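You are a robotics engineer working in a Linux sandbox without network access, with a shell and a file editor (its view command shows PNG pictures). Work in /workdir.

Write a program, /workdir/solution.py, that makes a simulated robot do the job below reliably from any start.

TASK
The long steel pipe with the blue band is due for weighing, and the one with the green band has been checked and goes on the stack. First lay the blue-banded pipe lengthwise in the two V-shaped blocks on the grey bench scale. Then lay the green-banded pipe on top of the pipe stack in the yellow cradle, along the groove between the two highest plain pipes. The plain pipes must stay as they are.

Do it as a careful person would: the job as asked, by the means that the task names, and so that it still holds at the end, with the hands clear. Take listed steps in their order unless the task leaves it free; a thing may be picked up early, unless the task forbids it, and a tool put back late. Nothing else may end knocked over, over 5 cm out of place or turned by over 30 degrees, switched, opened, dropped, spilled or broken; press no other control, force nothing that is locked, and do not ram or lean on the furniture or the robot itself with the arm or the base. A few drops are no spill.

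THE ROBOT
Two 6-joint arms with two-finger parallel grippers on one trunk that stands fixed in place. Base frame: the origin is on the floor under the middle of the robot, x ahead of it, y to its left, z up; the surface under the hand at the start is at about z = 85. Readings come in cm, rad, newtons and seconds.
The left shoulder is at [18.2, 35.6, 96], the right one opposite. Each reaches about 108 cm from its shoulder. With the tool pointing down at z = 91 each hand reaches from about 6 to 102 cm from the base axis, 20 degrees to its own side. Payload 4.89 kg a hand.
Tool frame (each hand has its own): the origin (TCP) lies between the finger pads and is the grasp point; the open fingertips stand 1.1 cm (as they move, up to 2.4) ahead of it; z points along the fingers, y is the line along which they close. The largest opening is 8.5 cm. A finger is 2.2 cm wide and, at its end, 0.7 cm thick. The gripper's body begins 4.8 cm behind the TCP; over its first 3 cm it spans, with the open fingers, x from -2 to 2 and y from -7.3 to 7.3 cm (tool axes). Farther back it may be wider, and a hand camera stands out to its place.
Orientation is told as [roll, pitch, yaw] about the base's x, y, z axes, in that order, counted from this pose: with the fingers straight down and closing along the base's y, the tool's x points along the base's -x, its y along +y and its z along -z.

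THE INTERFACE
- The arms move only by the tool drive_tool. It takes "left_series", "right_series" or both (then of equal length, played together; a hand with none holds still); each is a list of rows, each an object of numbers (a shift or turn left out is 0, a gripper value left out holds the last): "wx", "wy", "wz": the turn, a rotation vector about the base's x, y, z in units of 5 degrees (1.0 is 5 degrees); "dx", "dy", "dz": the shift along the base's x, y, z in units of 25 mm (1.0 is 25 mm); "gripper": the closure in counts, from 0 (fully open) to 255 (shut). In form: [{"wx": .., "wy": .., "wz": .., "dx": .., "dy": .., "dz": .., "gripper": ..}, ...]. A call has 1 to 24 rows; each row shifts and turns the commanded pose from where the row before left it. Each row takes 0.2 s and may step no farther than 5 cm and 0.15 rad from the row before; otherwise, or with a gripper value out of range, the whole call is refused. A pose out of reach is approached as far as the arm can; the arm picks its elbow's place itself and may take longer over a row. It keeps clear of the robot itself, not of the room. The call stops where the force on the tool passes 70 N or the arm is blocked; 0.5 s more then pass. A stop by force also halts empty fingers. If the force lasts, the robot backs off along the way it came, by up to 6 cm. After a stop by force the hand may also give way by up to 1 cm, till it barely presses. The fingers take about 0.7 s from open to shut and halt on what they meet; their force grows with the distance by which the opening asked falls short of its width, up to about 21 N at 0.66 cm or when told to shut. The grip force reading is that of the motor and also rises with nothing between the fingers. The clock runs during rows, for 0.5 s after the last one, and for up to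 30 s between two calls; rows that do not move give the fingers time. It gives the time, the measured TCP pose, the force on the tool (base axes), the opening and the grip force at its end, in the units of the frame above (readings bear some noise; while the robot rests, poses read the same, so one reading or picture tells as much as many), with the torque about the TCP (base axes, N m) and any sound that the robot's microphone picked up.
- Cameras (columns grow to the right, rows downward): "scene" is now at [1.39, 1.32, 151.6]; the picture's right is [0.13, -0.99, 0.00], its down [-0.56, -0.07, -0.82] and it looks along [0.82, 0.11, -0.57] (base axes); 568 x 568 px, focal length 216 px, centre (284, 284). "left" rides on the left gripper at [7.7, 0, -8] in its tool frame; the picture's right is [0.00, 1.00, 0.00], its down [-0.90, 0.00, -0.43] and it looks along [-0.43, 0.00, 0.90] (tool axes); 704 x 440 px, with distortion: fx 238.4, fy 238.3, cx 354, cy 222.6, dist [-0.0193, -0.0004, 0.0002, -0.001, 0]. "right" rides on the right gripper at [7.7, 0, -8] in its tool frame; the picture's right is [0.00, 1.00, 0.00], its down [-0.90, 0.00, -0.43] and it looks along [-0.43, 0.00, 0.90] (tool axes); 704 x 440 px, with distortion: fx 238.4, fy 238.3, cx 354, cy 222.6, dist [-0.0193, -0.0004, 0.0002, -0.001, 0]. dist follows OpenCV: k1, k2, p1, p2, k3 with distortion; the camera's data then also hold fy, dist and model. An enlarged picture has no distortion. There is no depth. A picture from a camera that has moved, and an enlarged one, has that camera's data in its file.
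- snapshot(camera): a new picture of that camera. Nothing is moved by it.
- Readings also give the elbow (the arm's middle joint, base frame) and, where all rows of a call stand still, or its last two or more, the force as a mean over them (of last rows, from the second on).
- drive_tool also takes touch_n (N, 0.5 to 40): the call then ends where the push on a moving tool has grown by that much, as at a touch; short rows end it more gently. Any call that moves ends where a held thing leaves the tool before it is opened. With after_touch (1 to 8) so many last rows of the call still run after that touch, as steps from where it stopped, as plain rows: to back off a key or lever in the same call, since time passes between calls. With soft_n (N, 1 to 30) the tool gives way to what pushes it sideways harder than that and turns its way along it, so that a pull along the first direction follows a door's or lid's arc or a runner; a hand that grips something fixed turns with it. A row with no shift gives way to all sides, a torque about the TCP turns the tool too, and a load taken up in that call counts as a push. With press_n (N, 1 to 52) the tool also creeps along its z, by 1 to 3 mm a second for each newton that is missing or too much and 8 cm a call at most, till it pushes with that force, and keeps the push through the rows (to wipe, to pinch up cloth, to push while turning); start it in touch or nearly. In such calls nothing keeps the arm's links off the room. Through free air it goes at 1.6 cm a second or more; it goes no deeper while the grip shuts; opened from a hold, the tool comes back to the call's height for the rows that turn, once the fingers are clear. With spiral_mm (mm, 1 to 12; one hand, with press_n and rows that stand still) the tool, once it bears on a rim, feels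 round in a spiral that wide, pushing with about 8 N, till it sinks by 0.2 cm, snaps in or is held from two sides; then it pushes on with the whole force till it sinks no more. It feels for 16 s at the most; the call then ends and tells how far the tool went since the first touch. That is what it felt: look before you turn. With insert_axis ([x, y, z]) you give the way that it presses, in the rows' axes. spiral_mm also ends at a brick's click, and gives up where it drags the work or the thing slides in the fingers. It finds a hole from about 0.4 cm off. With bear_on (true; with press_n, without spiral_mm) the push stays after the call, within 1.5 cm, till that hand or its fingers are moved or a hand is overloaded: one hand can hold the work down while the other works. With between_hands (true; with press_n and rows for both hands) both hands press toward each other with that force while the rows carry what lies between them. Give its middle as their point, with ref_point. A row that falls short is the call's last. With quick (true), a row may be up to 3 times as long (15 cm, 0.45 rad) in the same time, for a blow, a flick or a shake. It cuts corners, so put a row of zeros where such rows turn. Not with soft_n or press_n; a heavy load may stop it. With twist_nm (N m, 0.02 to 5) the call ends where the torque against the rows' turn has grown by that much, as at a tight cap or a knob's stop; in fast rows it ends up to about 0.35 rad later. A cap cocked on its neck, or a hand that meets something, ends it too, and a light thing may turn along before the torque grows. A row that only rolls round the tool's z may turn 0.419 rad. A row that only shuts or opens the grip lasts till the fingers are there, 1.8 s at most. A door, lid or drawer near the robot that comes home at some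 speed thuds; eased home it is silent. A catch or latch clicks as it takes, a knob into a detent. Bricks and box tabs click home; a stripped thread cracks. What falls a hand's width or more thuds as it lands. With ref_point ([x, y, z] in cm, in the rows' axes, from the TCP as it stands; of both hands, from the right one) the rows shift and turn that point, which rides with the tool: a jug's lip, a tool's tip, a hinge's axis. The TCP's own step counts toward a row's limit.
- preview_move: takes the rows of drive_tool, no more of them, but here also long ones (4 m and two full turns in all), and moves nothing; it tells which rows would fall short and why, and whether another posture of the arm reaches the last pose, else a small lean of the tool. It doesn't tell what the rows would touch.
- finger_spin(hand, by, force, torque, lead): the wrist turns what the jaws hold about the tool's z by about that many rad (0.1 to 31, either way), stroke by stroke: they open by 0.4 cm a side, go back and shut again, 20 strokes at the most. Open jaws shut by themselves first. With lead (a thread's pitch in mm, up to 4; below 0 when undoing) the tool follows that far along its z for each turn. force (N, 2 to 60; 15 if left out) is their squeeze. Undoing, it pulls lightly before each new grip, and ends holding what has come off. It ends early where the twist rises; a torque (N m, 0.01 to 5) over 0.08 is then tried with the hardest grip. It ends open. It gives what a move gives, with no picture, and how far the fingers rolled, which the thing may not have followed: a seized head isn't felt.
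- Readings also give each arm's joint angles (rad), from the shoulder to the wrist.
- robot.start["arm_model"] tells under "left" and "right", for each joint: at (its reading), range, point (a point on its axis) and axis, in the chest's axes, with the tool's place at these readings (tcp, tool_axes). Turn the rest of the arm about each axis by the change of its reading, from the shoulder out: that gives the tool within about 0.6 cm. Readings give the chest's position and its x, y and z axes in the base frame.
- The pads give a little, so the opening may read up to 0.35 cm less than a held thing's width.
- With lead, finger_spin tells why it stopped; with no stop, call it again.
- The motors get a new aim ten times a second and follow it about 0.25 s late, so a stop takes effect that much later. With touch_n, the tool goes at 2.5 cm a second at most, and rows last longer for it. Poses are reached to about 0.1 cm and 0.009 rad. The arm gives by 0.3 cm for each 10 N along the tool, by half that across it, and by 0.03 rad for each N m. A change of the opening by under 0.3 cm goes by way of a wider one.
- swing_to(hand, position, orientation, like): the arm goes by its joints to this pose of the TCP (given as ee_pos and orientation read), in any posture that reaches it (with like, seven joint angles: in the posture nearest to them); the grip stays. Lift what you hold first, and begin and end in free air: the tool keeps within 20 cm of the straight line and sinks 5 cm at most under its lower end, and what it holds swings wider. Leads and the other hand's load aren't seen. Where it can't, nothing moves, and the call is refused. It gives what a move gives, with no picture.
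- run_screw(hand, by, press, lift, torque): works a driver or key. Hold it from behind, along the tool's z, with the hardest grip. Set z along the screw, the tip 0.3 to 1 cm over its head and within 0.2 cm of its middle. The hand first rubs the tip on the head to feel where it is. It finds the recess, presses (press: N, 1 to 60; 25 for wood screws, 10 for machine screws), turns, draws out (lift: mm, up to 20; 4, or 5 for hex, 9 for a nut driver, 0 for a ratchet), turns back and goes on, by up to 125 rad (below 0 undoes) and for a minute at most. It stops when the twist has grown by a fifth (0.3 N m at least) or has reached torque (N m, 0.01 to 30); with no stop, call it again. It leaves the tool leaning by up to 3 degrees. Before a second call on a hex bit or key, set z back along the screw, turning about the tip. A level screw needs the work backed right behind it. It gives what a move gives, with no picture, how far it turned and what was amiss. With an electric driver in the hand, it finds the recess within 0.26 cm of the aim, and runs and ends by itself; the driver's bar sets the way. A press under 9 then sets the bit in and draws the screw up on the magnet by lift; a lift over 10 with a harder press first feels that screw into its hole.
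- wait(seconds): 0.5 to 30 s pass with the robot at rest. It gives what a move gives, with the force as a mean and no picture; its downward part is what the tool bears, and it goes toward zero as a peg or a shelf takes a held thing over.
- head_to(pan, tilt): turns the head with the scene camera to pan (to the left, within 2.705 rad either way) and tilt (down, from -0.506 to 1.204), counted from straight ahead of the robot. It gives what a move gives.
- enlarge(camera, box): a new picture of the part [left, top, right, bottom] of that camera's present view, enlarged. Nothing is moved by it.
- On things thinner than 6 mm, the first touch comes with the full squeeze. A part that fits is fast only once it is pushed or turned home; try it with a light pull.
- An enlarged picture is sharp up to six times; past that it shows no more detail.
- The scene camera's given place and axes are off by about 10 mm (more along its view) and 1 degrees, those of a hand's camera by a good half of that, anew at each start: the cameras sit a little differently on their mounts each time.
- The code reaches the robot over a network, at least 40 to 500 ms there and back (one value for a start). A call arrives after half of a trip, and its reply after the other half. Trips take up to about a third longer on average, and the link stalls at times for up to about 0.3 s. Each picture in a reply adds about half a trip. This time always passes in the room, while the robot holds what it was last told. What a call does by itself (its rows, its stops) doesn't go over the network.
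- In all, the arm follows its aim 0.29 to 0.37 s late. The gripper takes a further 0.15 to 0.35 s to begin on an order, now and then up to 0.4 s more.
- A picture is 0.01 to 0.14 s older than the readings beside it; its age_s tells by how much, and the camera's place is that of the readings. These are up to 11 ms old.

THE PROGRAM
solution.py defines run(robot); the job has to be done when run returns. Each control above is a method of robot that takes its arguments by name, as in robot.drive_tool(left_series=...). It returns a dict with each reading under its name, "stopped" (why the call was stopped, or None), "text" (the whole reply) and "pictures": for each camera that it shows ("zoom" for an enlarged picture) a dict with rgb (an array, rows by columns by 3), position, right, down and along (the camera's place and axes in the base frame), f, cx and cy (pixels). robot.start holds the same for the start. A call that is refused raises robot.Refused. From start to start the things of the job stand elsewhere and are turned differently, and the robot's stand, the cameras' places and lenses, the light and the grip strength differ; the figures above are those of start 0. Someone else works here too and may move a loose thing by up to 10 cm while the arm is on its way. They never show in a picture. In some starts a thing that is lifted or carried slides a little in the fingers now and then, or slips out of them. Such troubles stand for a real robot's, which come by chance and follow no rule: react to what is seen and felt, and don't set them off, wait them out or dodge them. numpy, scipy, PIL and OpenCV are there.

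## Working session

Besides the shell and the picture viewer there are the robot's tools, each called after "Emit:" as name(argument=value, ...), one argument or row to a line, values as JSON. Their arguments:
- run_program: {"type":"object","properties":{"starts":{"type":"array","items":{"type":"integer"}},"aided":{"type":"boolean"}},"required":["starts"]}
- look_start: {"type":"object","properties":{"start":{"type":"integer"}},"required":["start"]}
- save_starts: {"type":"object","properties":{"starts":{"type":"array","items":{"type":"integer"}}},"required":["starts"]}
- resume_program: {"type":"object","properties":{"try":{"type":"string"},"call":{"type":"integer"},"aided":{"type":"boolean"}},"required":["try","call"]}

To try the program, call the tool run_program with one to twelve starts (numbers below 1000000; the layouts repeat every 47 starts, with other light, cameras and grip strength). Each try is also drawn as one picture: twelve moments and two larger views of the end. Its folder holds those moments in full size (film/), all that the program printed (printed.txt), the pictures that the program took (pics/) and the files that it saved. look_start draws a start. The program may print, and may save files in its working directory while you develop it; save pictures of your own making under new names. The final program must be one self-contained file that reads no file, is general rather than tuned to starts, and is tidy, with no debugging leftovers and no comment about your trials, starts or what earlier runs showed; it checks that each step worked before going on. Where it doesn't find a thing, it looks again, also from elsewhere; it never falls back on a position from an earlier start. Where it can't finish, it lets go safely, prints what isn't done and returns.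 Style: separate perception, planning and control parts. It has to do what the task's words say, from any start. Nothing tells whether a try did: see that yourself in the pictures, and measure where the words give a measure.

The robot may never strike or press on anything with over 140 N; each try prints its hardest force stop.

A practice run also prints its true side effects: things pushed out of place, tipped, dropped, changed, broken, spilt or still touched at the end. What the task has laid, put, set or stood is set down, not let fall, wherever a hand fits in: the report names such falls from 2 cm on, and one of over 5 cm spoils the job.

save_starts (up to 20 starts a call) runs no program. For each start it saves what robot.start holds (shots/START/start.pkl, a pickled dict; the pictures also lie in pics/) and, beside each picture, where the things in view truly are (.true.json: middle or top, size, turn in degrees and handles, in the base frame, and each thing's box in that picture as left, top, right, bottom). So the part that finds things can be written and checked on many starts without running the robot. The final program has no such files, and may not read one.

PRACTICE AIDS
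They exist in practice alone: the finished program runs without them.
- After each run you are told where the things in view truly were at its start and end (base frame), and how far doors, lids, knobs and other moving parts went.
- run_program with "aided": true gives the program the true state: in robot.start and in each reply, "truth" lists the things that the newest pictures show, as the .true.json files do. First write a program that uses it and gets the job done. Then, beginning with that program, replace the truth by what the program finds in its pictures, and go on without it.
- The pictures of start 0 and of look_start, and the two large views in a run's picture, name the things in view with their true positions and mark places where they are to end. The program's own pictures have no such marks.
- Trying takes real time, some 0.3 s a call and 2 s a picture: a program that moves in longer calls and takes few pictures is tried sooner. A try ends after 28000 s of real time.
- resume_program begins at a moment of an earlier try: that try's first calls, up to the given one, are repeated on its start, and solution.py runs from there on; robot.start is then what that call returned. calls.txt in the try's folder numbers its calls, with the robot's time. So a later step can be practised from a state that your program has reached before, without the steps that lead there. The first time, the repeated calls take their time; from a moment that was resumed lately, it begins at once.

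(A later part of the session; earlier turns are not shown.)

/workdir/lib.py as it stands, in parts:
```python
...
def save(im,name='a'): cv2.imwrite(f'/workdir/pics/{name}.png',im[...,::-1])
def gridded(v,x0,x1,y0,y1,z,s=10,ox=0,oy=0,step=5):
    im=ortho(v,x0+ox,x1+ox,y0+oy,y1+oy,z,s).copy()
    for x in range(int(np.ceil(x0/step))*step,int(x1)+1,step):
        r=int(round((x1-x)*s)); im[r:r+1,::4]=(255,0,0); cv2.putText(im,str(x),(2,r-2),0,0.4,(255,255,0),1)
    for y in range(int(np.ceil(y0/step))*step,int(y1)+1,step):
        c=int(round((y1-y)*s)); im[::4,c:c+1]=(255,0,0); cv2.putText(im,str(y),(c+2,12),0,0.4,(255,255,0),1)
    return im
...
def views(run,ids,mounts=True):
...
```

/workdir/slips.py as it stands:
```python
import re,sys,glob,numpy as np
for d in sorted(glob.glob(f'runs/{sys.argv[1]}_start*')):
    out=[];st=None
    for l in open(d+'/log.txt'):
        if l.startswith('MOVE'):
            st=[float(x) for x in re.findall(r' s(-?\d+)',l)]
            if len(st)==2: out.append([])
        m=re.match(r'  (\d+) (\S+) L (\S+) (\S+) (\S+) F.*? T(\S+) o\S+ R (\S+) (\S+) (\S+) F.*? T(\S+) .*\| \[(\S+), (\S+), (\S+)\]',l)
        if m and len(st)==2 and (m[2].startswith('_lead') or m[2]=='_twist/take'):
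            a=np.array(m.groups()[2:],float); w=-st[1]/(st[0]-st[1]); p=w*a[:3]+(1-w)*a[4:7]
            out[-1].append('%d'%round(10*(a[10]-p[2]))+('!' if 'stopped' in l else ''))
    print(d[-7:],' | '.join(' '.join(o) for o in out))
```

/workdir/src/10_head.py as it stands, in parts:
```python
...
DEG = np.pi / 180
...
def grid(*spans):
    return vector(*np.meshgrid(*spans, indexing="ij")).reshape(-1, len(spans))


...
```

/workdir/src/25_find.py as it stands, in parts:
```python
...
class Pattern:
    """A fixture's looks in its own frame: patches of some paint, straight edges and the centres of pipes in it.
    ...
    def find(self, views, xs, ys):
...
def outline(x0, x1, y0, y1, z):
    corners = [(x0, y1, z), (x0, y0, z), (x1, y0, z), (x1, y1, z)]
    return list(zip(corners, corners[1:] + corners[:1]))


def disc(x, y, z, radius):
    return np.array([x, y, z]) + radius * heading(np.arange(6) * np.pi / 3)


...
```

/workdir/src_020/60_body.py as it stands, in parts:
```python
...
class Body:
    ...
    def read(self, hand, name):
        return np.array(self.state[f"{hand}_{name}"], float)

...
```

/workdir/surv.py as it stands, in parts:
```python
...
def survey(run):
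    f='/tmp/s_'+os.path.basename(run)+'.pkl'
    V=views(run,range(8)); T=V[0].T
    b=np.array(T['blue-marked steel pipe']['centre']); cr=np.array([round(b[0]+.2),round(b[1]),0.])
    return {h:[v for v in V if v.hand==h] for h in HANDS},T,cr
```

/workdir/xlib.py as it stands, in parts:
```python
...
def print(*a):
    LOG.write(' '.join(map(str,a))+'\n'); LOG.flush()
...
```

Emit:
run_program(
  starts=[181,228,155,141,163,183],
  aided=true,
)

```text
start 181: the program ran to its end; ended at 761 s after 283 calls; force stops 0; side effects: none; picture: runs/025_start181/film.png
truly, at the start (base frame, cm): blue-marked steel pipe middle [75.8, 40.0, 110.9], turned -90.0 degrees; scale cradle top [56.4, -51.6, 92.3], turned -93.0 degrees; green-marked steel pipe middle [79.6, -45.2, 88.8], turned -108.0 degrees; pipe stack top top [76.0, 40.0, 107.1], turned -90.0 degrees; gauge anvil middle [52.0, -30.0, 93.0], slid to -0.0 (shut 0.0, open 6.2)
truly, at the end (base frame, cm): blue-marked steel pipe middle [56.3, -51.6, 96.2], turned 87.0 degrees; scale cradle top [56.4, -51.7, 92.3], turned -93.0 degrees; green-marked steel pipe middle [76.3, 40.0, 110.9], turned 90.0 degrees; tare key middle [41.2, -63.3, 89.6], slid to -0.0 (shut 0.0, open 0.4); scale power key middle [41.0, -67.3, 89.6], slid to -0.0 (shut 0.0, open 0.4); bench scale middle [54.0, -58.0, 89.6], turned -93.0 degrees
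truly, parts that move: gauge anvil slides from 0 (shut) to 62 (open) mm: -0 at the start, -0 to -0 on the way, -0 at the end; gauge power key slides from 0 (shut) to 4 (open) mm: -0 at the start, -0 to -0 on the way, -0 at the end; tare key slides from 0 (shut) to 4 (open) mm: -0 at the start, -0 to -0 on the way, -0 at the end; scale power key slides from 0 (shut) to 4 (open) mm: -0 at the start, -0 to -0 on the way, -0 at the end; degreaser spray trigger turns from 0 (shut) to 20 (open) degrees: -0 at the start, -0 to -0 on the way, -0 at the end; deburrer hood turns from 0 (shut) to 100 (open) degrees: -0 at the start, -0 to -0 on the way, -0 at the end; wire wheel turns from 0 (shut) to 360 (open) degrees: 0 at the start, 0 to 0 on the way, 0 at the end; deburrer switch turns from -9 (shut) to 9 (open) degrees: -9 at the start, -9 to -9 on the way, -9 at the end
Looking again: the arms cannot get at the green pipe.
Looking again: the arms cannot get at the green pipe.
Looking again: the fingers did not get round the pipe.
Looking again: the arms cannot get at the green pipe.
Done: the blue pipe lies in the scale's V-blocks and the green one on the stack.

start 228: the program ran to its end; ended at 646 s after 250 calls; force stops 0; side effects: none; picture: runs/025_start228/film.png
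truly, at the start (base frame, cm): blue-marked steel pipe middle [75.8, 40.0, 110.9], turned -90.0 degrees; scale cradle top [56.4, -51.6, 92.3], turned -93.0 degrees; green-marked steel pipe middle [79.7, -45.2, 88.8], turned -108.0 degrees; pipe stack top top [76.0, 40.0, 107.1], turned -90.0 degrees
truly, at the end (base frame, cm): blue-marked steel pipe middle [56.4, -51.6, 96.2], turned 87.0 degrees; scale cradle top [56.4, -51.6, 92.3], turned -93.0 degrees; green-marked steel pipe middle [75.6, 40.0, 111.0], turned 90.0 degrees; tare key middle [41.2, -63.3, 89.6], slid to -0.0 (shut 0.0, open 0.4); scale power key middle [41.0, -67.3, 89.6], slid to -0.0 (shut 0.0, open 0.4); bench scale middle [54.0, -58.0, 89.6], turned -93.0 degrees
truly, parts that move: gauge anvil slides from 0 (shut) to 62 (open) mm: -0 at the start, -0 to -0 on the way, -0 at the end; gauge power key slides from 0 (shut) to 4 (open) mm: -0 at the start, -0 to -0 on the way, -0 at the end; tare key slides from 0 (shut) to 4 (open) mm: -0 at the start, -0 to -0 on the way, -0 at the end; scale power key slides from 0 (shut) to 4 (open) mm: -0 at the start, -0 to -0 on the way, -0 at the end; degreaser spray trigger turns from 0 (shut) to 20 (open) degrees: -0 at the start, -0 to -0 on the way, -0 at the end; deburrer hood turns from 0 (shut) to 100 (open) degrees: -0 at the start, -0 to -0 on the way, -0 at the end; wire wheel turns from 0 (shut) to 360 (open) degrees: 0 at the start, 0 to 0 on the way, 0 at the end; deburrer switch turns from -9 (shut) to 9 (open) degrees: -9 at the start, -9 to -9 on the way, -9 at the end
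Looking again: the arms cannot get at the green pipe.
Done: the blue pipe lies in the scale's V-blocks and the green one on the stack.

start 155: the program ran to its end; ended at 607 s after 234 calls; force stops 0; side effects: none; picture: runs/025_start155/film.png
truly, at the start (base frame, cm): blue-marked steel pipe middle [75.8, 40.0, 110.9], turned -90.0 degrees; scale cradle top [63.7, -50.9, 92.3], turned -90.0 degrees; green-marked steel pipe middle [79.4, -34.5, 92.6], turned 116.0 degrees; pipe stack top top [76.0, 40.0, 107.1], turned -90.0 degrees
truly, at the end (base frame, cm): blue-marked steel pipe middle [63.1, -51.1, 96.2], turned 91.0 degrees; scale cradle top [63.6, -51.1, 92.3], turned -89.0 degrees; green-marked steel pipe middle [76.0, 40.0, 110.9], turned -90.0 degrees; tare key middle [49.3, -63.8, 89.6], slid to -0.0 (shut 0.0, open 0.4); scale power key middle [49.3, -67.8, 89.6], slid to -0.0 (shut 0.0, open 0.4)
truly, parts that move: gauge anvil slides from 0 (shut) to 62 (open) mm: -0 at the start, -0 to -0 on the way, -0 at the end; tare key slides from 0 (shut) to 4 (open) mm: -0 at the start, -0 to -0 on the way, -0 at the end; scale power key slides from 0 (shut) to 4 (open) mm: -0 at the start, -0 to -0 on the way, -0 at the end; gauge power key slides from 0 (shut) to 4 (open) mm: 3.3 at the start, -0 to 3.3 on the way, -0 at the end; degreaser spray trigger turns from 0 (shut) to 20 (open) degrees: -0 at the start, -0 to -0 on the way, -0 at the end; left bench drawer slides from 0 (shut) to 340 (open) mm: 0 at the start, 0 to 0 on the way, 0 at the end; deburrer hood turns from 0 (shut) to 100 (open) degrees: -0 at the start, -0 to -0 on the way, -0 at the end; deburrer switch turns from -9 (shut) to 9 (open) degrees: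 -9 at the start, -9 to -9 on the way, -9 at the end
Looking again: the arms cannot get at the green pipe.
Looking again: the arms cannot get at the green pipe.
Looking again: the pipe does not hang as it should.
Done: the blue pipe lies in the scale's V-blocks and the green one on the stack.

start 141: the program ran to its end; ended at 470 s after 191 calls; force stops 0; side effects: none; picture: runs/025_start141/film.png
truly, at the start (base frame, cm): blue-marked steel pipe middle [75.8, 50.0, 110.9], turned -90.0 degrees; scale cradle top [74.0, -37.2, 92.3], turned -90.0 degrees; green-marked steel pipe middle [79.8, -20.0, 94.4], turned -90.0 degrees; pipe stack top top [76.0, 50.0, 107.1], turned -90.0 degrees; gauge anvil middle [52.0, -20.0, 93.0], slid to -0.0 (shut 0.0, open 6.2)
truly, at the end (base frame, cm): blue-marked steel pipe middle [73.9, -37.2, 96.2], turned 90.0 degrees; scale cradle top [74.0, -37.2, 92.3], turned -90.0 degrees; green-marked steel pipe middle [75.8, 50.0, 110.9], turned 90.0 degrees; scale power key middle [59.5, -53.7, 89.6], slid to -0.0 (shut 0.0, open 0.4); tare key middle [59.5, -49.7, 89.6], slid to -0.0 (shut 0.0, open 0.4)
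truly, parts that move: gauge anvil slides from 0 (shut) to 62 (open) mm: -0 at the start, -0 to -0 on the way, -0 at the end; tare key slides from 0 (shut) to 4 (open) mm: -0 at the start, -0 to -0 on the way, -0 at the end; scale power key slides from 0 (shut) to 4 (open) mm: -0 at the start, -0 to -0 on the way, -0 at the end; gauge power key slides from 0 (shut) to 4 (open) mm: -0 at the start, -0 to -0 on the way, -0 at the end; deburrer hood turns from 0 (shut) to 100 (open) degrees: -0 at the start, -0 to -0 on the way, -0 at the end; left bench drawer slides from 0 (shut) to 340 (open) mm: 0 at the start, 0 to 0 on the way, 0 at the end; degreaser spray trigger turns from 0 (shut) to 20 (open) degrees: -0 at the start, -0 to -0 on the way, -0 at the end; wire wheel turns from 0 (shut) to 360 (open) degrees: 0 at the start, 0 to 0 on the way, 0 at the end
Done: the blue pipe lies in the scale's V-blocks and the green one on the stack.

start 163: the program ran to its end; ended at 764 s after 281 calls; force stops 1, the hardest at 70 N; side effects: none; picture: runs/025_start163/film.png
truly, at the start (base frame, cm): blue-marked steel pipe middle [75.8, 45.0, 110.9], turned -90.0 degrees; scale cradle top [65.0, -45.5, 92.3], turned -90.0 degrees; green-marked steel pipe middle [75.9, -25.0, 94.4], turned 90.0 degrees; pipe stack top top [76.0, 45.0, 107.1], turned -90.0 degrees; gauge anvil middle [52.0, -25.0, 93.0], slid to -0.0 (shut 0.0, open 6.2)
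truly, at the end (base frame, cm): blue-marked steel pipe middle [65.5, -45.5, 96.2], turned 90.0 degrees; scale cradle top [65.0, -45.5, 92.3], turned -90.0 degrees; green-marked steel pipe middle [75.7, 45.0, 111.0], turned 90.0 degrees; scale power key middle [50.5, -62.0, 89.6], slid to -0.0 (shut 0.0, open 0.4); tare key middle [50.5, -58.0, 89.6], slid to -0.0 (shut 0.0, open 0.4)
truly, parts that move: gauge anvil slides from 0 (shut) to 62 (open) mm: -0 at the start, -0 to -0 on the way, -0 at the end; tare key slides from 0 (shut) to 4 (open) mm: -0 at the start, -0 to -0 on the way, -0 at the end; scale power key slides from 0 (shut) to 4 (open) mm: -0 at the start, -0 to -0 on the way, -0 at the end; gauge power key slides from 0 (shut) to 4 (open) mm: -0 at the start, -0 to -0 on the way, -0 at the end; degreaser spray trigger turns from 0 (shut) to 20 (open) degrees: -0 at the start, -0 to -0 on the way, -0 at the end; left bench drawer slides from 0 (shut) to 340 (open) mm: 0 at the start, 0 to 0 on the way, 0 at the end; deburrer hood turns from 0 (shut) to 100 (open) degrees: -0 at the start, -0 to -0 on the way, -0 at the end; deburrer switch turns from -9 (shut) to 9 (open) degrees: -9 at the start, -9 to -9 on the way, -9 at the end
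Looking again: the pipe slipped out of a hand.
Looking again: the pipe slipped out of a hand.
Done: the blue pipe lies in the scale's V-blocks and the green one on the stack.

start 183: the program ran to its end; ended at 534 s after 229 calls; force stops 0; side effects: none; picture: runs/025_start183/film.png
truly, at the start (base frame, cm): blue-marked steel pipe middle [80.8, 45.0, 110.9], turned -90.0 degrees; scale cradle top [84.0, -45.5, 92.3], turned -90.0 degrees; green-marked steel pipe middle [84.8, -25.0, 94.4], turned -90.0 degrees; pipe stack top top [81.0, 45.0, 107.1], turned -90.0 degrees
truly, at the end (base frame, cm): blue-marked steel pipe middle [83.7, -45.5, 96.2], turned 90.0 degrees; scale cradle top [84.0, -45.5, 92.3], turned -90.0 degrees; green-marked steel pipe middle [80.8, 45.0, 110.9], turned 90.0 degrees
truly, parts that move: gauge anvil slides from 0 (shut) to 62 (open) mm: -0 at the start, -0 to -0 on the way, -0 at the end; tare key slides from 0 (shut) to 4 (open) mm: -0 at the start, -0 to -0 on the way, -0 at the end; scale power key slides from 0 (shut) to 4 (open) mm: -0 at the start, -0 to -0 on the way, -0 at the end; gauge power key slides from 0 (shut) to 4 (open) mm: -0 at the start, -0 to -0 on the way, -0 at the end; left bench drawer slides from 0 (shut) to 340 (open) mm: 0 at the start, 0 to 0 on the way, 0 at the end; deburrer hood turns from 0 (shut) to 100 (open) degrees: -0 at the start, -0 to -0 on the way, -0 at the end; wire wheel turns from 0 (shut) to 360 (open) degrees: 0 at the start, 0 to 0 on the way, 0 at the end; degreaser spray trigger turns from 0 (shut) to 20 (open) degrees: -0 at the start, -0 to -0 on the way, -0 at the end
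Done: the blue pipe lies in the scale's V-blocks and the green one on the stack.
```

```bash
cd /workdir; grep -E "^(MOVE|TROUBLE|SEE|mount|  LIFT)" runs/025_start181/log.txt | cut -c1-210 | head -40; echo; grep -B14 "did not get round" runs/025_start181/log.txt | cut -c1-170; echo; grep -E "^(MOVE|TROUBLE|SEE|  LIFT)" runs/025_start155/log.txt | cut -c1-210 | head -22
```

```text
mount left [0.57, 0.7, 0.57] [-0.34, 0.27, 0.27] 192
mount right [0.34, -0.1, -0.18] [0.32, 0.25, 0.76] 146
SEE v8 scale NONE [56.4, -51.6, 92.3]
SEE v8 gauge [75.93, -30.13] -0.05 
SEE v8 cradle [76.01, 40.05] -0.38 
SEE v16 scale [56.48, -51.51] -3.31 [56.4, -51.6, 92.3]
SEE v16 gauge [75.93, -30.13] -0.05 
SEE v16 cradle [76.01, 40.05] -0.38 
SEE v16 blue [[1.0, 1.0], [0.7, 0.9], [0.5, 0.8]] [75.58, 40.22, 110.3] [-178.86, 2.05] err [-0.22, 0.22, -0.6]
SEE v16 green [[0.6, 0.8], [0.8, 0.8], [0.7, 0.7]] [79.79, -45.23, 88.74] [-18.25, -0.0] err [0.19, -0.03, -0.06]
SEE v18 green [[0.9, 0.9], [0.8, 0.8], [0.8, 0.9]] [79.77, -45.17, 88.61] [-18.44, 0.25] err [0.17, 0.03, -0.19]
MOVE green f1.18 u6.5 r s15 l-6 p3 f1 t1 goal [84.09, -30.14, 90.8, 114.89, 0.0, 0.0] z [88.8, 96.21, 96.21, 96.21, 96.21, 96.21, 96.21, 91.59, 90.8]
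TROUBLE the arms cannot get at the green pipe
SEE v20 green [[0.9, 0.9], [0.8, 0.9], [0.8, 0.9]] [79.84, -45.17, 88.66] [-18.39, 0.27] err [0.24, 0.03, -0.14]
MOVE green f1.18 u6.5 r s15 l-6 p3 f1 t1 goal [84.09, -30.14, 90.8, 114.89, 0.0, 0.0] z [88.8, 96.22, 96.22, 96.22, 96.22, 96.22, 96.22, 91.59, 90.8]
TROUBLE the arms cannot get at the green pipe
SEE v22 green [[0.9, 0.9], [0.8, 0.9], [0.8, 0.9]] [79.83, -45.18, 88.65] [-18.36, 0.3] err [0.23, 0.02, -0.15]
MOVE green f1.17 u6.5 r s15 l-6 p3 f1 t1 goal [84.09, -30.14, 90.8, 114.94, 0.0, 0.0] z [88.8, 96.21, 96.21, 96.21, 96.21, 96.21, 96.21, 91.59, 90.8]
TROUBLE the fingers did not get round the pipe
SEE v26 green [[0.9, 0.9], [0.8, 0.8], [0.8, 0.9]] [79.59, -45.43, 88.63] [-18.28, 0.26] err [-0.01, -0.03, -0.17]
MOVE green f1.07 u6.4 r s19 l-6 p-3 f1 t0 goal [84.21, -30.14, 90.8, 114.1, 0.0, 0.0] z [88.8, 96.23, 96.23, 96.23, 96.23, 96.23, 96.23, 91.59, 90.8]
TROUBLE the arms cannot get at the green pipe
SEE v28 green [[0.9, 0.9], [0.8, 0.9], [0.8, 0.8]] [79.66, -45.46, 88.62] [-18.19, 0.11] err [0.06, -0.06, -0.18]
MOVE green f1.09 u6.4 r s19 l-6 p-3 f1 t0 goal [84.08, -30.14, 90.8, 113.78, 0.0, 0.0] z [88.8, 96.37, 96.37, 96.37, 96.37, 96.37, 96.37, 91.59, 90.8]
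SEE v30 green [[0.9, 0.9], [0.8, 0.9], [0.7, 1.0]] [85.38, -29.88, 90.04] [-60.78, 0.26] err [0.08, -0.08, -0.16]
SEE v32 blue [[1.0, 1.0], [0.9, 0.9], [0.8, 0.9]] [75.76, 40.27, 110.72] [179.76, 0.24] err [-0.04, 0.27, -0.18]
MOVE blue f0.00 u0.7 l s-11 l0 p0 f0 t1 goal [62.51, 40.14, 110.9, -0.38, 0.0, 0.0] z [110.9, 110.9]
SEE v34 blue [[1.0, 1.0], [0.9, 1.0], [0.8, 0.9]] [62.39, 40.25, 110.68] [179.95, 0.61] err [-0.01, 0.25, -0.22]
MOVE blue f0.00 u5.3 l s13 l9 p-0 f0 t1 r s-19 l29 p-1 f0 t0 goal [43.47, -2.31, 88.8, 83.4, 0.0, -11.7] z [110.9, 117.59, 96.95, 92.3, 88.8]
  LIFT 47.2 0.17
SEE v36 scale [56.33, -51.51] -2.88 [56.4, -51.7, 92.3]
SEE v38 blue [[1.0, 1.0], [0.9, 1.0], [0.8, 1.0]] [43.32, -2.2, 88.59] [-96.92, 0.37] err [-0.08, 0.1, -0.21]
MOVE blue f0.00 u3.3 l s19 l3 p-0 f1 t1 r s-8 l-3 p0 f1 t0 goal [56.33, -51.51, 96.1, 177.12, 0.0, 29.08] z [88.8, 91.8, 100.62, 100.63, 96.1]
  LIFT 45.9 -0.05
SEE v40 scale [56.39, -51.56] -2.9 [56.4, -51.7, 92.3]
SEE v42 blue [[0.9, 0.9], [0.8, 0.9], [1.0, 1.0]] [56.44, -51.6, 96.04] [-3.27, 0.76] err [0.14, 0.0, -0.16]
SEE v44 green [[0.9, 0.9], [0.8, 0.9], [0.8, 1.0]] [85.37, -29.81, 90.07] [-60.77, 0.25] err [0.07, -0.01, -0.13]
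MOVE green f0.00 u1.7 l s19 l-18 p2 f0 t1 r s-18 l-12 p0 f1 t0 goal [46.66, 5.48, 88.8, 95.5, 0.0, 15.28] z [90.07, 96.17, 96.17, 92.3, 88.8]
  LIFT 47.0 -0.4
SEE v46 green [[0.9, 1.0], [0.9, 1.0], [0.8, 1.0]] [46.54, 5.74, 88.69] [-83.75, 0.18] err [0.04, 0.14, -0.11]

  129 _straddle/take R 65.7 -40.4 90.1 F[-1, -3, -2] T0.0 o8.52 | [79.6, -45.4, 88.8] stopped in row 6 (right hand): the force on the tool changed by as muc 
  130 _straddle/take R 65.6 -40.6 90.5 F[2, 4, -1] T-0.1 o8.50 | [79.6, -45.4, 88.8]  
  132 _straddle/take R 65.6 -40.5 90.4 F[-1, 3, -1] T0.1 o8.50 | [79.6, -45.4, 88.8] stopped in row 3 (right hand): the force on the tool changed by as muc 
  133 _straddle/take R 65.7 -40.4 90.8 F[-2, -4, -1] T0.1 o8.53 | [79.6, -45.4, 88.8]  
  134 _straddle/take R 65.7 -40.5 90.7 F[0, 0, 0] T0.0 o8.53 | [79.6, -45.4, 88.8] stopped in row 3 (right hand): the force on the tool changed by as muc 
  135 _straddle/take R 65.5 -40.7 91.0 F[0, 3, 0] T0.0 o8.49 | [79.6, -45.4, 88.8]  
  137 _straddle/take R 65.5 -40.7 90.6 F[1, 4, 0] T0.0 o8.49 | [79.6, -45.4, 88.8] stopped in row 3 (right hand): the force on the tool changed by as muc 
  138 _straddle/take R 65.7 -40.5 91.0 F[0, 1, 0] T-0.0 o8.52 | [79.6, -45.4, 88.8]  
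  139 _straddle/take R 65.7 -40.4 90.6 F[0, 0, -1] T0.0 o8.52 | [79.6, -45.4, 88.8] stopped in row 4 (right hand): the force on the tool changed by as muc 
  140 _straddle/take R 65.5 -40.7 90.9 F[0, 3, 0] T0.0 o8.47 | [79.6, -45.4, 88.8]  
  142 _straddle/take R 65.5 -40.6 90.6 F[0, 4, -2] T0.0 o8.47 | [79.6, -45.4, 88.8] stopped in row 3 (right hand): the force on the tool changed by as muc 
  143 _straddle/take R 65.7 -40.4 91.1 F[0, 0, 0] T-0.0 o8.53 | [79.6, -45.4, 88.8]  
  145 leave/lay_on_bench R 65.7 -40.4 91.1 F[0, 0, 0] T0.0 o8.53 | [79.6, -45.4, 88.8]  
  147 leave/lay_on_bench R 65.8 -41.1 98.6 F[0, 1, 0] T0.0 o8.53 | [79.6, -45.4, 88.8]  
TROUBLE the fingers did not get round the pipe

SEE v8 scale [63.63, -50.89] 0.37 [63.7, -50.9, 92.3]
SEE v8 gauge [79.05, -30.34] -0.73 
SEE v8 cradle [76.11, 40.13] -0.06 
SEE v8 blue [[1.0, 1.0], [0.6, 0.9], [0.7, 0.8]] [75.82, 40.07, 109.82] [-179.57, 3.07] err [0.02, 0.07, -1.08]
SEE v8 green [[0.3, 0.9], [0.6, 0.8], [0.6, 0.8]] [79.47, -34.45, 92.44] [18.76, 9.45] err [0.07, 0.05, -0.16]
SEE v10 blue [[1.0, 1.0], [0.9, 1.0], [0.9, 0.9]] [76.04, 40.09, 110.91] [179.98, -0.05] err [0.24, 0.09, 0.01]
MOVE blue f0.00 u0.7 l s-11 l-0 p0 f0 t0 goal [62.61, 40.14, 110.9, -0.06, 0.0, 0.0] z [110.9, 110.9]
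SEE v12 blue [[1.0, 1.0], [0.9, 0.9], [0.9, 0.9]] [62.4, 40.44, 111.04] [-179.11, -0.8] err [0.0, 0.44, 0.14]
MOVE blue f0.00 u5.4 l s13 l8 p0 f0 t1 r s-18 l29 p-1 f0 t0 goal [45.63, -2.68, 88.8, 85.27, 0.0, -11.24] z [110.9, 117.34, 96.82, 92.3, 88.8]
  LIFT 46.6 0.19
SEE v14 scale [63.44, -50.88] 0.97 [63.7, -50.9, 92.3]
SEE v16 blue [[1.0, 1.0], [0.9, 0.9], [0.8, 1.0]] [45.47, -3.02, 88.66] [-94.51, -0.15] err [-0.03, -0.12, -0.14]
MOVE blue f0.00 u3.8 l s19 l3 p-1 f1 t1 r s-8 l-6 p-0 f1 t0 goal [63.21, -50.88, 96.1, 180.97, 0.0, 32.3] z [88.8, 91.81, 100.2, 100.21, 96.1]
  LIFT 45.8 0.24
SEE v18 scale [63.62, -50.89] 0.48 [63.7, -50.9, 92.3]
SEE v20 blue [[1.0, 1.0], [0.8, 0.8], [1.0, 1.0]] [63.1, -50.95, 96.16] [0.29, 0.69] err [-0.1, -0.05, -0.04]
SEE v22 green [[0.9, 0.9], [0.7, 0.8], [0.9, 0.9]] [79.43, -34.42, 92.68] [18.26, 8.78] err [0.03, 0.08, 0.08]
MOVE green f0.89 u6.0 l s15 l29 p7 f1 t0 r s-12 l14 p0 f1 t1 goal [47.79, 6.31, 88.8, -266.06, 0.0, -26.81] z [92.68, 110.68, 105.07, 92.3, 88.8]
TROUBLE the arms cannot get at the green pipe
SEE v24 green [[0.9, 0.9], [0.7, 0.8], [0.8, 0.9]] [79.5, -34.45, 92.55] [18.44, 9.17] err [0.1, 0.05, -0.05]
MOVE green f1.14 u6.2 l s13 l31 p6 f1 t0 r s-12 l17 p2 f1 t1 goal [47.73, 6.37, 88.8, -266.13, 0.0, -28.73] z [92.55, 110.55, 105.59, 92.29, 88.8]
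TROUBLE the arms cannot get at the green pipe
```

```bash
cd /workdir; python slips.py 025; grep -B16 "slipped out" runs/025_start163/log.txt | cut -c1-190
```

```text
tart141 9 9 8 9 9 9 | 10 9 9 9 8 8 | 10 9 9 9 8 9 | 9 9 9 9 9 9
tart155 10 7 7 4 4 4 | 10 10 6 1 2 |  |  | 44 34 34 20 | 38 16 5 5 2 2 | 10 8 9 7 5 4
tart163 9 9 9 5 2 2 | 10 8 -35! | 10 10 10 9 9 | 10 6 1 1 0 | 9 8 2 -94! | 10 9 9 7 -3 -3 | 9 8 8 -1 -4 -6
tart181 9 8 9 10 10 10 | 10 9 9 8 8 | 10 9 9 9 10 10 | 10 9 9 8 9
tart183 9 8 8 4 4 5 | 10 9 9 8 6 6 | 8 8 8 1 -2 -2 | 9 6 1 0 1
tart228 9 9 9 9 9 9 | 10 8 9 7 7 | 9 9 9 9 9 9 | 10 9 9 9 9 8
  210 _lead/carry L 45.3 22.1 90.9 F[-2, 2, -13] T-2.2 o8.62 R 41.4 -5.0 90.6 F[2, -2, -34] T2.8 o8.62 | [42.4, 2.2, 91.5]  
  LIFT 47.4 -0.77
  213 _lead/carry L 30.8 5.0 95.0 F[1, 14, -30] T-1.3 o8.44 R 39.7 -20.9 95.9 F[-2, 1, 0] T-0.1 o7.45 | [36.9, -14.3, 92.1] stopped in row 10 (right hand): the force on the tool passed its l
  214 _twist/_keep_tight L 30.6 5.1 94.5 F[1, 11, -37] T-1.2 o8.44 R 39.9 -21.1 96.9 F[-3, -5, 34] T-0.1 o0.00 | [36.6, -14.3, 91.5]  
  216 _twist/_keep_tight L 30.6 5.2 94.5 F[1, 14, -36] T-1.7 o8.44 | [36.5, -14.4, 91.5]  
  217 settle/put_down L 30.5 5.2 92.8 F[0, 0, -26] T-0.2 o8.44 | [36.4, -14.5, 90.5] stopped in row 3 (right hand): the held thing left the tool; the comma 
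  219 settle/put_down L 30.5 5.3 91.3 F[-1, 6, -23] T-0.4 o8.44 | [36.5, -14.4, 89.7]  
  220 settle/put_down L 30.5 5.3 89.9 F[0, 6, -24] T-0.3 o8.44 | [36.5, -14.5, 88.9]  
  222 settle/put_down L 30.6 5.3 89.7 F[-8, 14, 15] T-0.3 o8.44 | [36.5, -14.5, 88.8]  
  223 settle/put_down L 30.6 5.3 89.7 F[-5, 5, -11] T-0.3 o8.44 | [36.5, -14.5, 88.8]  
  225 settle/put_down L 30.6 5.3 89.7 F[-6, 9, 8] T-0.3 o8.44 | [36.5, -14.5, 88.8]  
  226 settle/put_down L 30.6 5.3 89.7 F[-2, 3, -7] T-0.3 o8.44 | [36.5, -14.5, 88.8]  
  228 settle/put_down L 30.6 5.3 89.7 F[-4, 5, 4] T-0.3 o8.44 | [36.5, -14.5, 88.8]  
  231 _twist/leave L 30.4 5.2 89.4 F[-2, -3, 0] T0.8 o7.77 | [36.7, -14.4, 88.8]  
  235 leave L 30.3 5.3 89.5 F[0, 0, 0] T0.0 o8.53 R 39.8 -21.1 96.3 F[-1, 0, 0] T0.0 o8.51 | [36.2, -14.6, 88.8]  
  238 leave L 31.7 5.5 96.2 F[0, 0, -1] T0.0 o8.53 R 40.5 -20.9 104.0 F[0, 0, -1] T0.0 o8.51 | [32.7, -15.7, 88.8]  
TROUBLE the pipe slipped out of a hand
--
  483 _straddle/take L 70.3 -25.2 93.5 F[-1, 0, 0] T0.0 o8.53 | [75.9, -25.0, 94.4] stopped in row 24 (left hand): the force on the tool changed by as muc 
  484 _straddle/take L 70.3 -25.1 93.7 F[0, 0, 0] T-0.0 o8.53 | [75.9, -25.0, 94.4]  
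  490 _straddle/take R 85.3 -24.8 93.5 F[0, 0, 0] T-0.0 o8.51 | [75.9, -25.0, 94.4] stopped in row 23 (right hand): the force on the tool changed by as mu 
  492 _straddle/take R 85.3 -24.8 93.5 F[-1, 0, 0] T-0.0 o8.51 | [75.9, -25.0, 94.4]  
  494 take/lay_on_bench L 70.3 -25.3 93.8 F[-1, -2, 4] T-0.4 o7.64 R 85.3 -25.0 93.6 F[-2, -5, 4] T0.3 o7.60 | [75.9, -25.0, 94.4]  
  496 take/lay_on_bench L 70.3 -25.3 93.8 F[2, -3, 2] T-0.0 o7.64 R 85.3 -25.0 93.6 F[-1, -4, 1] T-0.2 o7.60 | [75.9, -25.0, 94.4]  
  499 _twist/take L 70.4 -25.4 93.5 F[3, -9, 1] T-2.7 o8.62 R 85.3 -25.0 93.4 F[-3, -5, 0] T2.6 o8.54 | [75.9, -25.0, 94.4]  
  501 _lead/carry L 71.4 -23.4 95.5 F[-3, -8, -19] T-1.9 o8.62 R 86.2 -22.8 96.4 F[-1, 2, -21] T1.8 o8.54 | [76.9, -23.0, 96.6]  
  LIFT 39.2 -2.48
  503 _meet/carry L 71.5 -23.1 96.0 F[4, -9, -28] T-1.8 o8.49 R 86.3 -22.8 96.9 F[-3, 4, -13] T2.0 o8.54 | [77.0, -22.8, 96.9]  
  504 _lead/carry L 71.9 -22.1 97.0 F[5, -4, -32] T-1.7 o8.40 R 86.7 -22.1 98.0 F[-5, 3, -12] T1.9 o8.54 | [77.4, -22.1, 97.6]  
  506 _twist/_keep_tight L 71.9 -22.1 97.0 F[6, -2, -32] T-2.2 o8.47 | [77.4, -22.1, 97.6]  
  509 _lead/carry L 61.5 -3.4 99.8 F[0, 0, 0] T-0.0 o5.21 R 72.3 -14.0 97.4 F[-1, 0, 2] T-0.0 o6.57 | [64.9, -7.0, 89.5] stopped in row 12 (left hand): the held thing left the tool; the comm
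  511 _twist/_keep_tight R 72.3 -14.2 97.0 F[0, 0, 0] T-0.0 o0.00 | [72.1, 4.0, 88.8]  
  514 leave/lay_on_bench L 61.5 -3.5 99.7 F[1, 0, 0] T-0.0 o8.54 R 72.3 -14.2 97.0 F[-1, 0, 0] T0.0 o8.52 | [72.1, 3.9, 88.8]  
  516 leave/lay_on_bench L 63.3 -1.2 106.5 F[0, 0, 0] T-0.0 o8.54 R 72.0 -14.6 104.5 F[0, 0, -1] T0.0 o8.52 | [72.1, 3.9, 88.8]  
TROUBLE the pipe slipped out of a hand
```

```bash
cd /workdir; awk '/SEE v26/,/SEE v30/' runs/025_start155/log.txt | grep -v _straddle | cut -c1-185; cat surv.py t7.py
```

```text
SEE v26 green [[1.0, 1.0], [0.7, 0.8], [0.8, 0.9]] [79.39, -34.42, 92.67] [18.27, 8.69] err [-0.01, 0.08, 0.07]
MOVE green f0.90 u5.8 l s17 l27 p7 f1 t0 r s-11 l14 p-0 f1 t1 goal [47.13, 6.03, 88.8, -265.02, 0.0, -17.48] z [92.67, 110.67, 105.08, 92.3, 88.8]
  316 go_straight/take L 62.8 -36.8 96.0 F[0, -1, 0] T0.0 o8.51 R 88.5 -29.7 100.8 F[0, -1, 1] T-0.0 o8.53 | [63.2, -50.9, 96.2]  
  332 take/lay_on_bench L 64.1 -39.8 89.4 F[-4, 4, 2] T0.0 o7.64 R 90.2 -31.1 93.6 F[-1, -3, -1] T0.4 o7.61 | [63.2, -50.9, 96.2]  
  335 _twist/take L 64.1 -39.9 89.3 F[1, 1, 0] T2.6 o8.57 R 90.1 -31.2 93.4 F[1, -4, 0] T-3.0 o8.42 | [63.2, -50.9, 96.2]  
  338 _lead/carry L 63.0 -40.1 90.1 F[11, 1, -34] T3.2 o8.59 R 89.0 -31.9 94.5 F[25, -11, -32] T-2.0 o8.48 | [63.1, -51.0, 96.2]  
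  LIFT 66.4 7.3
  339 _lead/put_down L 63.0 -40.1 90.1 F[12, 3, -34] T3.1 o8.59 R 89.0 -31.9 94.5 F[25, -11, -32] T-2.0 o8.48 | [63.1, -51.0, 96.2]  
  341 _twist/_keep_tight R 89.0 -31.9 94.5 F[22, -14, -31] T-2.7 o8.48 | [78.1, -35.0, 93.5]  
  342 _meet/_lay L 61.9 -40.0 92.7 F[-2, 1, -19] T1.6 o8.59 R 87.9 -31.0 96.2 F[4, -8, -26] T-3.4 o8.52 | [63.1, -51.1, 96.2]  
  344 _lead/_lay L 62.4 -40.1 92.4 F[0, -9, -10] T1.4 o8.57 R 88.5 -31.1 95.4 F[-1, -12, -21] T-3.2 o8.55 | [63.1, -51.1, 96.2]  
  345 settle/_lay L 62.6 -40.2 91.9 F[2, -8, -14] T1.4 o8.57 R 88.7 -31.2 94.8 F[5, -10, -24] T-3.2 o8.60 | [63.1, -51.1, 96.2]  
  346 settle/_lay L 62.7 -40.3 91.6 F[0, -4, -13] T1.4 o8.57 R 88.8 -31.3 94.3 F[5, -10, -24] T-3.3 o8.60 | [63.1, -51.1, 96.2]  
  348 settle/_lay L 62.7 -40.3 91.5 F[-2, -2, -12] T1.5 o8.53 R 88.8 -31.4 94.0 F[5, -11, -20] T-3.0 o8.60 | [63.1, -51.1, 96.2]  
  349 settle/_lay L 62.8 -40.2 91.1 F[-4, 6, -15] T1.8 o8.53 R 89.0 -31.6 93.7 F[6, -13, -16] T-3.0 o8.60 | [63.1, -51.1, 96.2]  
  350 settle/_lay L 62.8 -40.1 91.2 F[-4, 6, -9] T1.5 o8.55 R 89.0 -31.6 93.8 F[4, -14, -9] T-3.0 o8.60 | [63.1, -51.1, 96.2]  
  352 settle/_lay L 62.8 -40.1 91.2 F[0, -3, -2] T1.5 o8.55 R 89.0 -31.6 93.9 F[3, -7, -4] T-3.3 o8.60 | [63.1, -51.1, 96.2]  
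  353 settle/_lay L 62.8 -40.1 91.1 F[3, -2, -2] T1.5 o8.55 R 89.0 -31.6 93.9 F[1, -3, -3] T-3.4 o8.60 | [63.1, -51.1, 96.2]  
  356 _twist/leave L 62.8 -40.1 91.2 F[-2, 2, 4] T-0.5 o7.61 R 88.9 -31.5 94.1 F[1, 4, 2] T0.5 o7.60 | [63.1, -51.1, 96.2]  
  358 leave/lay_on_bench L 62.7 -40.1 91.0 F[0, -1, 0] T-0.0 o8.52 R 88.9 -31.5 94.1 F[0, 0, 0] T0.0 o8.50 | [63.1, -51.1, 96.2]  
  361 leave/lay_on_bench L 61.5 -36.9 97.8 F[0, 0, -1] T0.0 o8.52 R 87.3 -30.2 101.2 F[1, 0, -1] T0.0 o8.50 | [63.1, -51.1, 96.2]  
TROUBLE the pipe does not hang as it should
SEARCH 2 [78.23, -34.98, 93.18]
SEE v30 green [[0.9, 0.9], [0.7, 0.8], [0.8, 0.9]] [78.17, -34.91, 93.26] [18.01, 6.38] err [0.07, -0.01, -0.04]
from lib import *
RUNS=sorted(glob.glob('/workdir/runs/019*')+glob.glob('/workdir/runs/02[02-9]*'))
def survey(run):
    f='/tmp/s_'+os.path.basename(run)+'.pkl'
    V=views(run,range(8)); T=V[0].T
    b=np.array(T['blue-marked steel pipe']['centre']); cr=np.array([round(b[0]+.2),round(b[1]),0.])
    return {h:[v for v in V if v.hand==h] for h in HANDS},T,cr
from surv import *
from multiprocessing import Pool
def one(run):
    V,T,cr=survey(run)
    c=CRADLE_LOOKS.find(V['left'],(55,105),(15,75)); g=GAUGE_LOOKS.find(V['right'],(55,105),(-55,5))
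    return [*(c.origin-cr)[:2],c.yaw/DEG,*np.max(CRADLE_LOOKS.last,1),*(g.origin-cr+[0,70,0])[:2],g.yaw/DEG,*np.max(GAUGE_LOOKS.last,1)]
with Pool(2) as p: R=np.array(p.map(one,RUNS))
np.set_printoptions(suppress=True,precision=2)
print(R.mean(0),R.std(0),R.min(0),R.max(0),sep='\n')
```

```bash
cd /workdir; cat src/20_view.py; cat > e4.py <<'E'
exec(open('lib.py').read())
V=[v for v in views('runs/025_start155',range(8)) if v.hand=='right']
ims=[gridded(v,-32,40,-16,16,87,s=8,ox=76,oy=-30) for v in V]
save(np.hstack(ims))
E
python e4.py
```

```text
# ======================================================================================
# Perception
# ======================================================================================

class View:
    """One picture, freed of distortion and colour cast, with the place it was taken from."""

    def __init__(self, picture, arm_spheres=()):
        self.given = np.array(picture["position"]), np.c_[picture["right"], picture["down"], picture["along"]]
        self.origin, self.axes = self.given
        self.focal = np.array([picture["f"], picture.get("fy", picture["f"])])
        self.middle = np.array([picture["cx"], picture["cy"]])
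        rgb = np.ascontiguousarray(picture["rgb"], np.uint8)
        self.clear = np.ones(rgb.shape[:2], np.uint8)
        if "dist" in picture:
            matrix = np.r_[np.c_[np.diag(self.focal), self.middle], [UP]]
            rgb = cv2.undistort(rgb, matrix, np.array(picture["dist"], float))
            row, column = np.indices(self.clear.shape)
            self.clear[row > self.middle[1] + 34 + 0.7 * np.maximum(np.abs(column - self.middle[0]) - 135, 0)] = 0
        for spheres in arm_spheres:
            self._hide(spheres)
        self.grey = cv2.cvtColor(rgb, cv2.COLOR_RGB2GRAY)
        self.shade = np.log(self._balanced(rgb.astype(np.float32)) + 0.03)
        self.tones = self._tones()

    def _hide(self, spheres):
        for pixel, depth, radius in zip(*self.project(spheres), Arm.RADII):
            if depth > radius and np.abs(pixel).max() < 3000:
                cv2.circle(self.clear, pixel.astype(int).tolist(), int(1.15 * self.focal[0] * radius / depth), 0, -1)

    def _balanced(self, rgb):
        """Scales the channels so that the prevailing grey, the bench, is 1."""
        spots = grid(np.arange(30, 112, 0.7), np.arange(-95, 95, 0.7), [BENCH_Z])
        seen = (self.sample(self.clear, spots) > 0) & (unit(spots - self.origin)[:, 2] < -0.5)
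        pixels = self.sample(rgb, spots[seen]) if seen.sum() > 500 else rgb[self.clear > 0]
        pixels = pixels[(pixels.min(-1) > np.percentile(pixels.min(-1), 50)) & (pixels.max(-1) < 250)]
        tint = unit(np.median(pixels, axis=0))
        for limit in (0.12, 0.06):
            spread = norm(unit(pixels) - tint)
            grey = np.median(pixels[spread <= max(limit, np.percentile(spread, 20))], axis=0)
            tint = unit(grey)
        return rgb / grey.astype(np.float32)

    def _tones(self):
        """How much each pixel looks like each of the paints and metals that matter."""
        red, green, blue = np.moveaxis(cv2.GaussianBlur(self.shade, (0, 0), 0.7), -1, 0)
        light = (red + green + blue) / 3
        tones = {
            "green": ramp(green - np.maximum(red, blue), 0.2, 0.45),
            "blue": ramp(blue - red, 0.2, 0.5) * ramp(blue - green, 0.1, 0.25),
            "yellow": ramp(np.minimum(red, green) - blue, 0.25, 0.55) * ramp(red - green, 0.55, 0.35),
            "enamel": ramp(green - red, 0.1, 0.22) * ramp(green - blue, 0.0, 0.08),
            "steel": ramp(red - green, -0.01, 0.06) * ramp(red - blue, 0.45, 0.3) * ramp(light, -0.05, -0.4),
        }
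        return {name: (tone * self.clear).astype(np.float32) for name, tone in tones.items()}

    def contrast(self, inside, outside):
        """How unlike the picture is on the two sides of supposed edges, from 0 to 1."""
        step = norm(self.sample(self.shade, inside) - self.sample(self.shade, outside))
        return step / (step + 0.4) * self.sample(self.clear, inside) * self.sample(self.clear, outside)

    def correct(self, mount):
        """Applies the camera's shift and turn on its mount, both in its own axes."""
        origin, axes = self.given
        self.origin, self.axes = origin + axes @ mount[:3], axes @ Rotation.from_rotvec(mount[3:]).as_matrix()
        return self

    def project(self, points):
        local = (points - self.origin) @ self.axes
        return local[..., :2] / np.maximum(local[..., 2:], 1.0) * self.focal + self.middle, local[..., 2]

    def rays(self, pixels):
        flat = (np.asarray(pixels, float) - self.middle) / self.focal
        return unit(vector(flat[..., 0], flat[..., 1], 1) @ self.axes.T)

    def sample(self, layers, points):
        """The layers' values where these points show; nothing where they are hidden or out of view."""
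        pixels, depth = self.project(points)
        pixels = np.where(depth[..., None] > 1, pixels, -9).astype(np.float32)
        sheet = np.resize(pixels, (depth.size // 256 + 1, 256, 2))
        values = cv2.remap(layers, sheet, None, cv2.INTER_LINEAR).reshape((-1,) + layers.shape[2:])
        return values[:depth.size].reshape(depth.shape + layers.shape[2:])


def shared_spots(first, second):
    """Pixels of the same spots in two views, tracked in their projections onto the bench."""
    pitch = 0.2
    corner = (first.origin + second.origin) / 2 * [1, 1, 0] + [-45, -45, BENCH_Z]
    plane = corner + pitch * vector(*np.indices((450, 450))[::-1], 0)
    maps, usable = [], (plane[..., 0] > 28) & (plane[..., 0] < 112)
    for view in (first, second):
        grey = np.log(view.sample(view.grey.astype(np.float32), plane) + 20)
        detail = cv2.GaussianBlur(grey, (0, 0), 1.0) - cv2.GaussianBlur(grey, (0, 0), 6.0)
        detail /= np.sqrt(cv2.GaussianBlur(detail ** 2, (0, 0), 8.0)) + 0.02
        maps.append(np.clip(128 + 50 * detail, 0, 255).astype(np.uint8))
        usable &= (view.sample(view.clear, plane) > 0) & (unit(plane - view.origin)[..., 2] < -0.55)
    spots = cv2.goodFeaturesToTrack(maps[0], 400, 0.02, 8, blockSize=9,
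                                    mask=cv2.erode(usable.astype(np.uint8), np.ones((21, 21))))
    if spots is None:
        return np.zeros((0, 2)), np.zeros((0, 2))
    there, _, _ = cv2.calcOpticalFlowPyrLK(maps[0], maps[1], spots, None, winSize=(21, 21), maxLevel=2)
    back, _, _ = cv2.calcOpticalFlowPyrLK(maps[1], maps[0], there, None, winSize=(21, 21), maxLevel=2)
    alike = [np.corrcoef(*(cv2.getRectSubPix(m, (21, 21), p[0].tolist()).ravel() + np.linspace(0, 0.1, 441)
                           for m, p in zip(maps, pair)))[0, 1] for pair in zip(spots, there)]
    good = (norm(back - spots)[:, 0] < 0.5) & (np.array(alike) > 0.7)
    return tuple(view.project(corner + pitch * vector(*found[good, 0].T, 0))[0]
                 for view, found in ((first, spots), (second, there)))


def find_mount(views):
    """How a hand camera really sits on its mount: the correction that makes its views agree.

    Two sight lines of a spot have to meet, and those of most spots meet on the bench.
    """
    def misses(mount):
        for view in views:
            view.correct(mount)
        parts = []
        for first, second, (first_pixels, second_pixels) in pairs:
            a, b = (view.origin + scaled((BENCH_Z - view.origin[2]) / ray[:, 2], ray)
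                    for view, ray in ((first, first.rays(first_pixels)), (second, second.rays(second_pixels))))
            parallax = unit((a - first.origin) / (a - first.origin)[:, 2:] - (a - second.origin) / (a - second.origin)[:, 2:])
            parts.append(vector(np.cross(parallax, a - b)[:, 2], dot(parallax, a - b)))
        return np.concatenate(parts).ravel()

    mount, usual = np.zeros(6), np.array([0.6] * 3 + [0.6 * DEG] * 3)
    for scales in ((0.5, 0.15), (0.1, 0.05)):
        pairs = [(first, second, shared_spots(first.correct(mount), second.correct(mount)))
                 for i, first in enumerate(views) for second in views[:i]]
        for scale in scales:
            mount = least_squares(lambda guess: np.r_[misses(guess), 0.03 * guess / usual], mount,
                                  loss="cauchy", f_scale=scale, x_scale=usual).x
    return mount, np.count_nonzero(norm(misses(mount).reshape(-1, 2)) < 0.1)
```

View /workdir/pics/a.png

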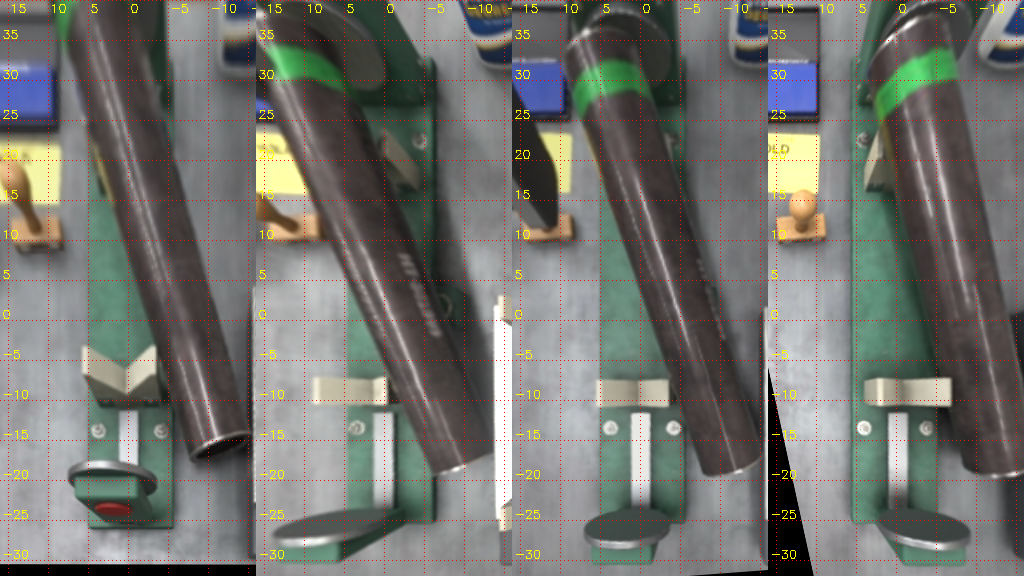

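```bash
cd /workdir; cat > t7.py <<'E'
from surv import *
from multiprocessing import Pool
RUNS=[r for r in RUNS if os.path.exists(r+'/view007.pkl')]
base=[((x, y, 87), (x + 29, y, 87)) for x in (-27, 5) for y in (-5.5, 5.5)] + [((-25, -6.5, 87), (-25, 6.5, 87))]+ outline(-0.9, 4.1, -9.4, -5.5, 87.8)[:3]
vee=[((x,0,89),(x,y,93.2)) for x in (-11.5,-8.5) for y in (-4.2,4.2)]
vee2=[((x,0,89),(x,y,93.2)) for x in (15.7,18.7) for y in (-4.2,4.2)]
rail=[((-23,y,88),(-10.5,y,88)) for y in (-1.1,1.1)]
pat=[("enamel", 1.0, grid(np.linspace(-24, 30, 7), [-4.3, 4.3], [87])),("enamel", -0.7, grid([-24, -16, -8, 12, 20, 28], [-7.5, 7.5], [86])),("green", 0.4, disc(1.5, -7.5, 88.5, 0.4))]
P=[Pattern(pat,e,(0.5,0.15),trust=t) for e,t in ((base,.3),(base+vee,.3),(base+vee+rail,.25),(base+vee+vee2,.25))]
def one(run):
    V,T,cr=survey(run); out=[]
    for p in P:
        g=p.find(V['right'],(55,105),(-55,5))
        out.append([*(g.origin-cr+[0,70,0])[:2],g.yaw/DEG,*np.max(p.last,1)] if g else [np.nan]*5)
    return out
with Pool(2) as p: R=np.array(p.map(one,RUNS))
np.set_printoptions(suppress=True,precision=2,linewidth=200)
print(len(RUNS))
for i in range(len(P)): print(i,R[:,i].mean(0),R[:,i].std(0),R[:,i].min(0),R[:,i].max(0),os.path.basename(RUNS[np.abs(R[:,i,0]).argmax()]))
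E
time python t7.py
```

```text
46
0 [-0.1  -0.27  0.21  0.93  0.49] [0.53 0.12 0.65 0.12 0.04] [-1.1  -0.47 -0.78  0.57  0.36] [3.06 0.02 2.64 1.22 0.56] 025_start155
1 [ 0.07 -0.27  0.29  0.89  0.45] [0.44 0.13 0.92 0.1  0.03] [-0.56 -0.52 -1.15  0.52  0.36] [1.01 0.12 2.82 1.03 0.51] 020_start13
2 [ 0.04 -0.3   0.42  0.89  0.48] [0.46 0.16 0.85 0.1  0.03] [-0.73 -0.51 -0.86  0.51  0.39] [1.07 0.09 2.68 1.03 0.55] 020_start13
3 [ 0.1  -0.26  0.4   0.89  0.39] [0.42 0.14 0.83 0.1  0.05] [-0.55 -0.49 -0.95  0.52  0.3 ] [0.99 0.12 2.81 1.03 0.53] 020_start13
real	0m42.251s
user	1m18.554s
sys	0m0.929s
```

```bash
cd /workdir; python - <<'E'
s=open('t7.py').read()
a=s.index('P=[Pattern'); b=s.index('def one')
s=s[:a]+'''def long(w,zs,xs=(-27,5),L=29): return [((x, y, z), (x + L, y, z)) for x in xs for y in (-w, w) for z in zs]
rest=base[4:]
P=[Pattern(pat,e,(0.4,0.15),trust=t) for e,t in ((long(5.5,(85,87))+rest+vee,.25),(long(5.3,(85,87))+rest+vee,.25),(long(5.3,(85,87))+rest+vee,.1),(long(5.5,(85,87))+rest+vee,.1),(long(5.5,(85,87),(-26,-9,16),16)+rest+vee,.1))]
'''+s[b:]
open('t7.py','w').write(s)
E
time python t7.py
```

```text
46
0 [ 0.1  -0.19  0.21  0.89  0.43] [0.43 0.14 0.55 0.1  0.02] [-0.66 -0.43 -1.09  0.58  0.39] [1.05 0.08 1.41 1.04 0.49] 020_start13
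1 [ 0.09 -0.27  0.29  0.88  0.44] [0.45 0.16 0.86 0.1  0.03] [-0.7  -0.63 -1.87  0.5   0.36] [1.09 0.02 2.71 1.04 0.49] 020_start13
2 [-0.   -0.27  0.34  0.85  0.44] [0.57 0.19 0.91 0.12 0.03] [-2.05 -0.88 -1.86  0.45  0.38] [1.1  0.09 2.98 1.04 0.49] 020_start45
3 [-0.12 -0.16  0.29  0.85  0.43] [0.73 0.15 0.59 0.13 0.03] [-2.08 -0.42 -1.14  0.5   0.38] [1.09 0.17 1.36 1.03 0.49] 022_start178
4 [ 0.02 -0.08  0.47  0.88  0.42] [0.49 0.14 0.57 0.1  0.02] [-0.78 -0.37 -0.88  0.57  0.38] [1.14 0.2  2.29 1.04 0.49] 020_start13
real	0m59.660s
user	1m50.242s
sys	0m0.827s
```

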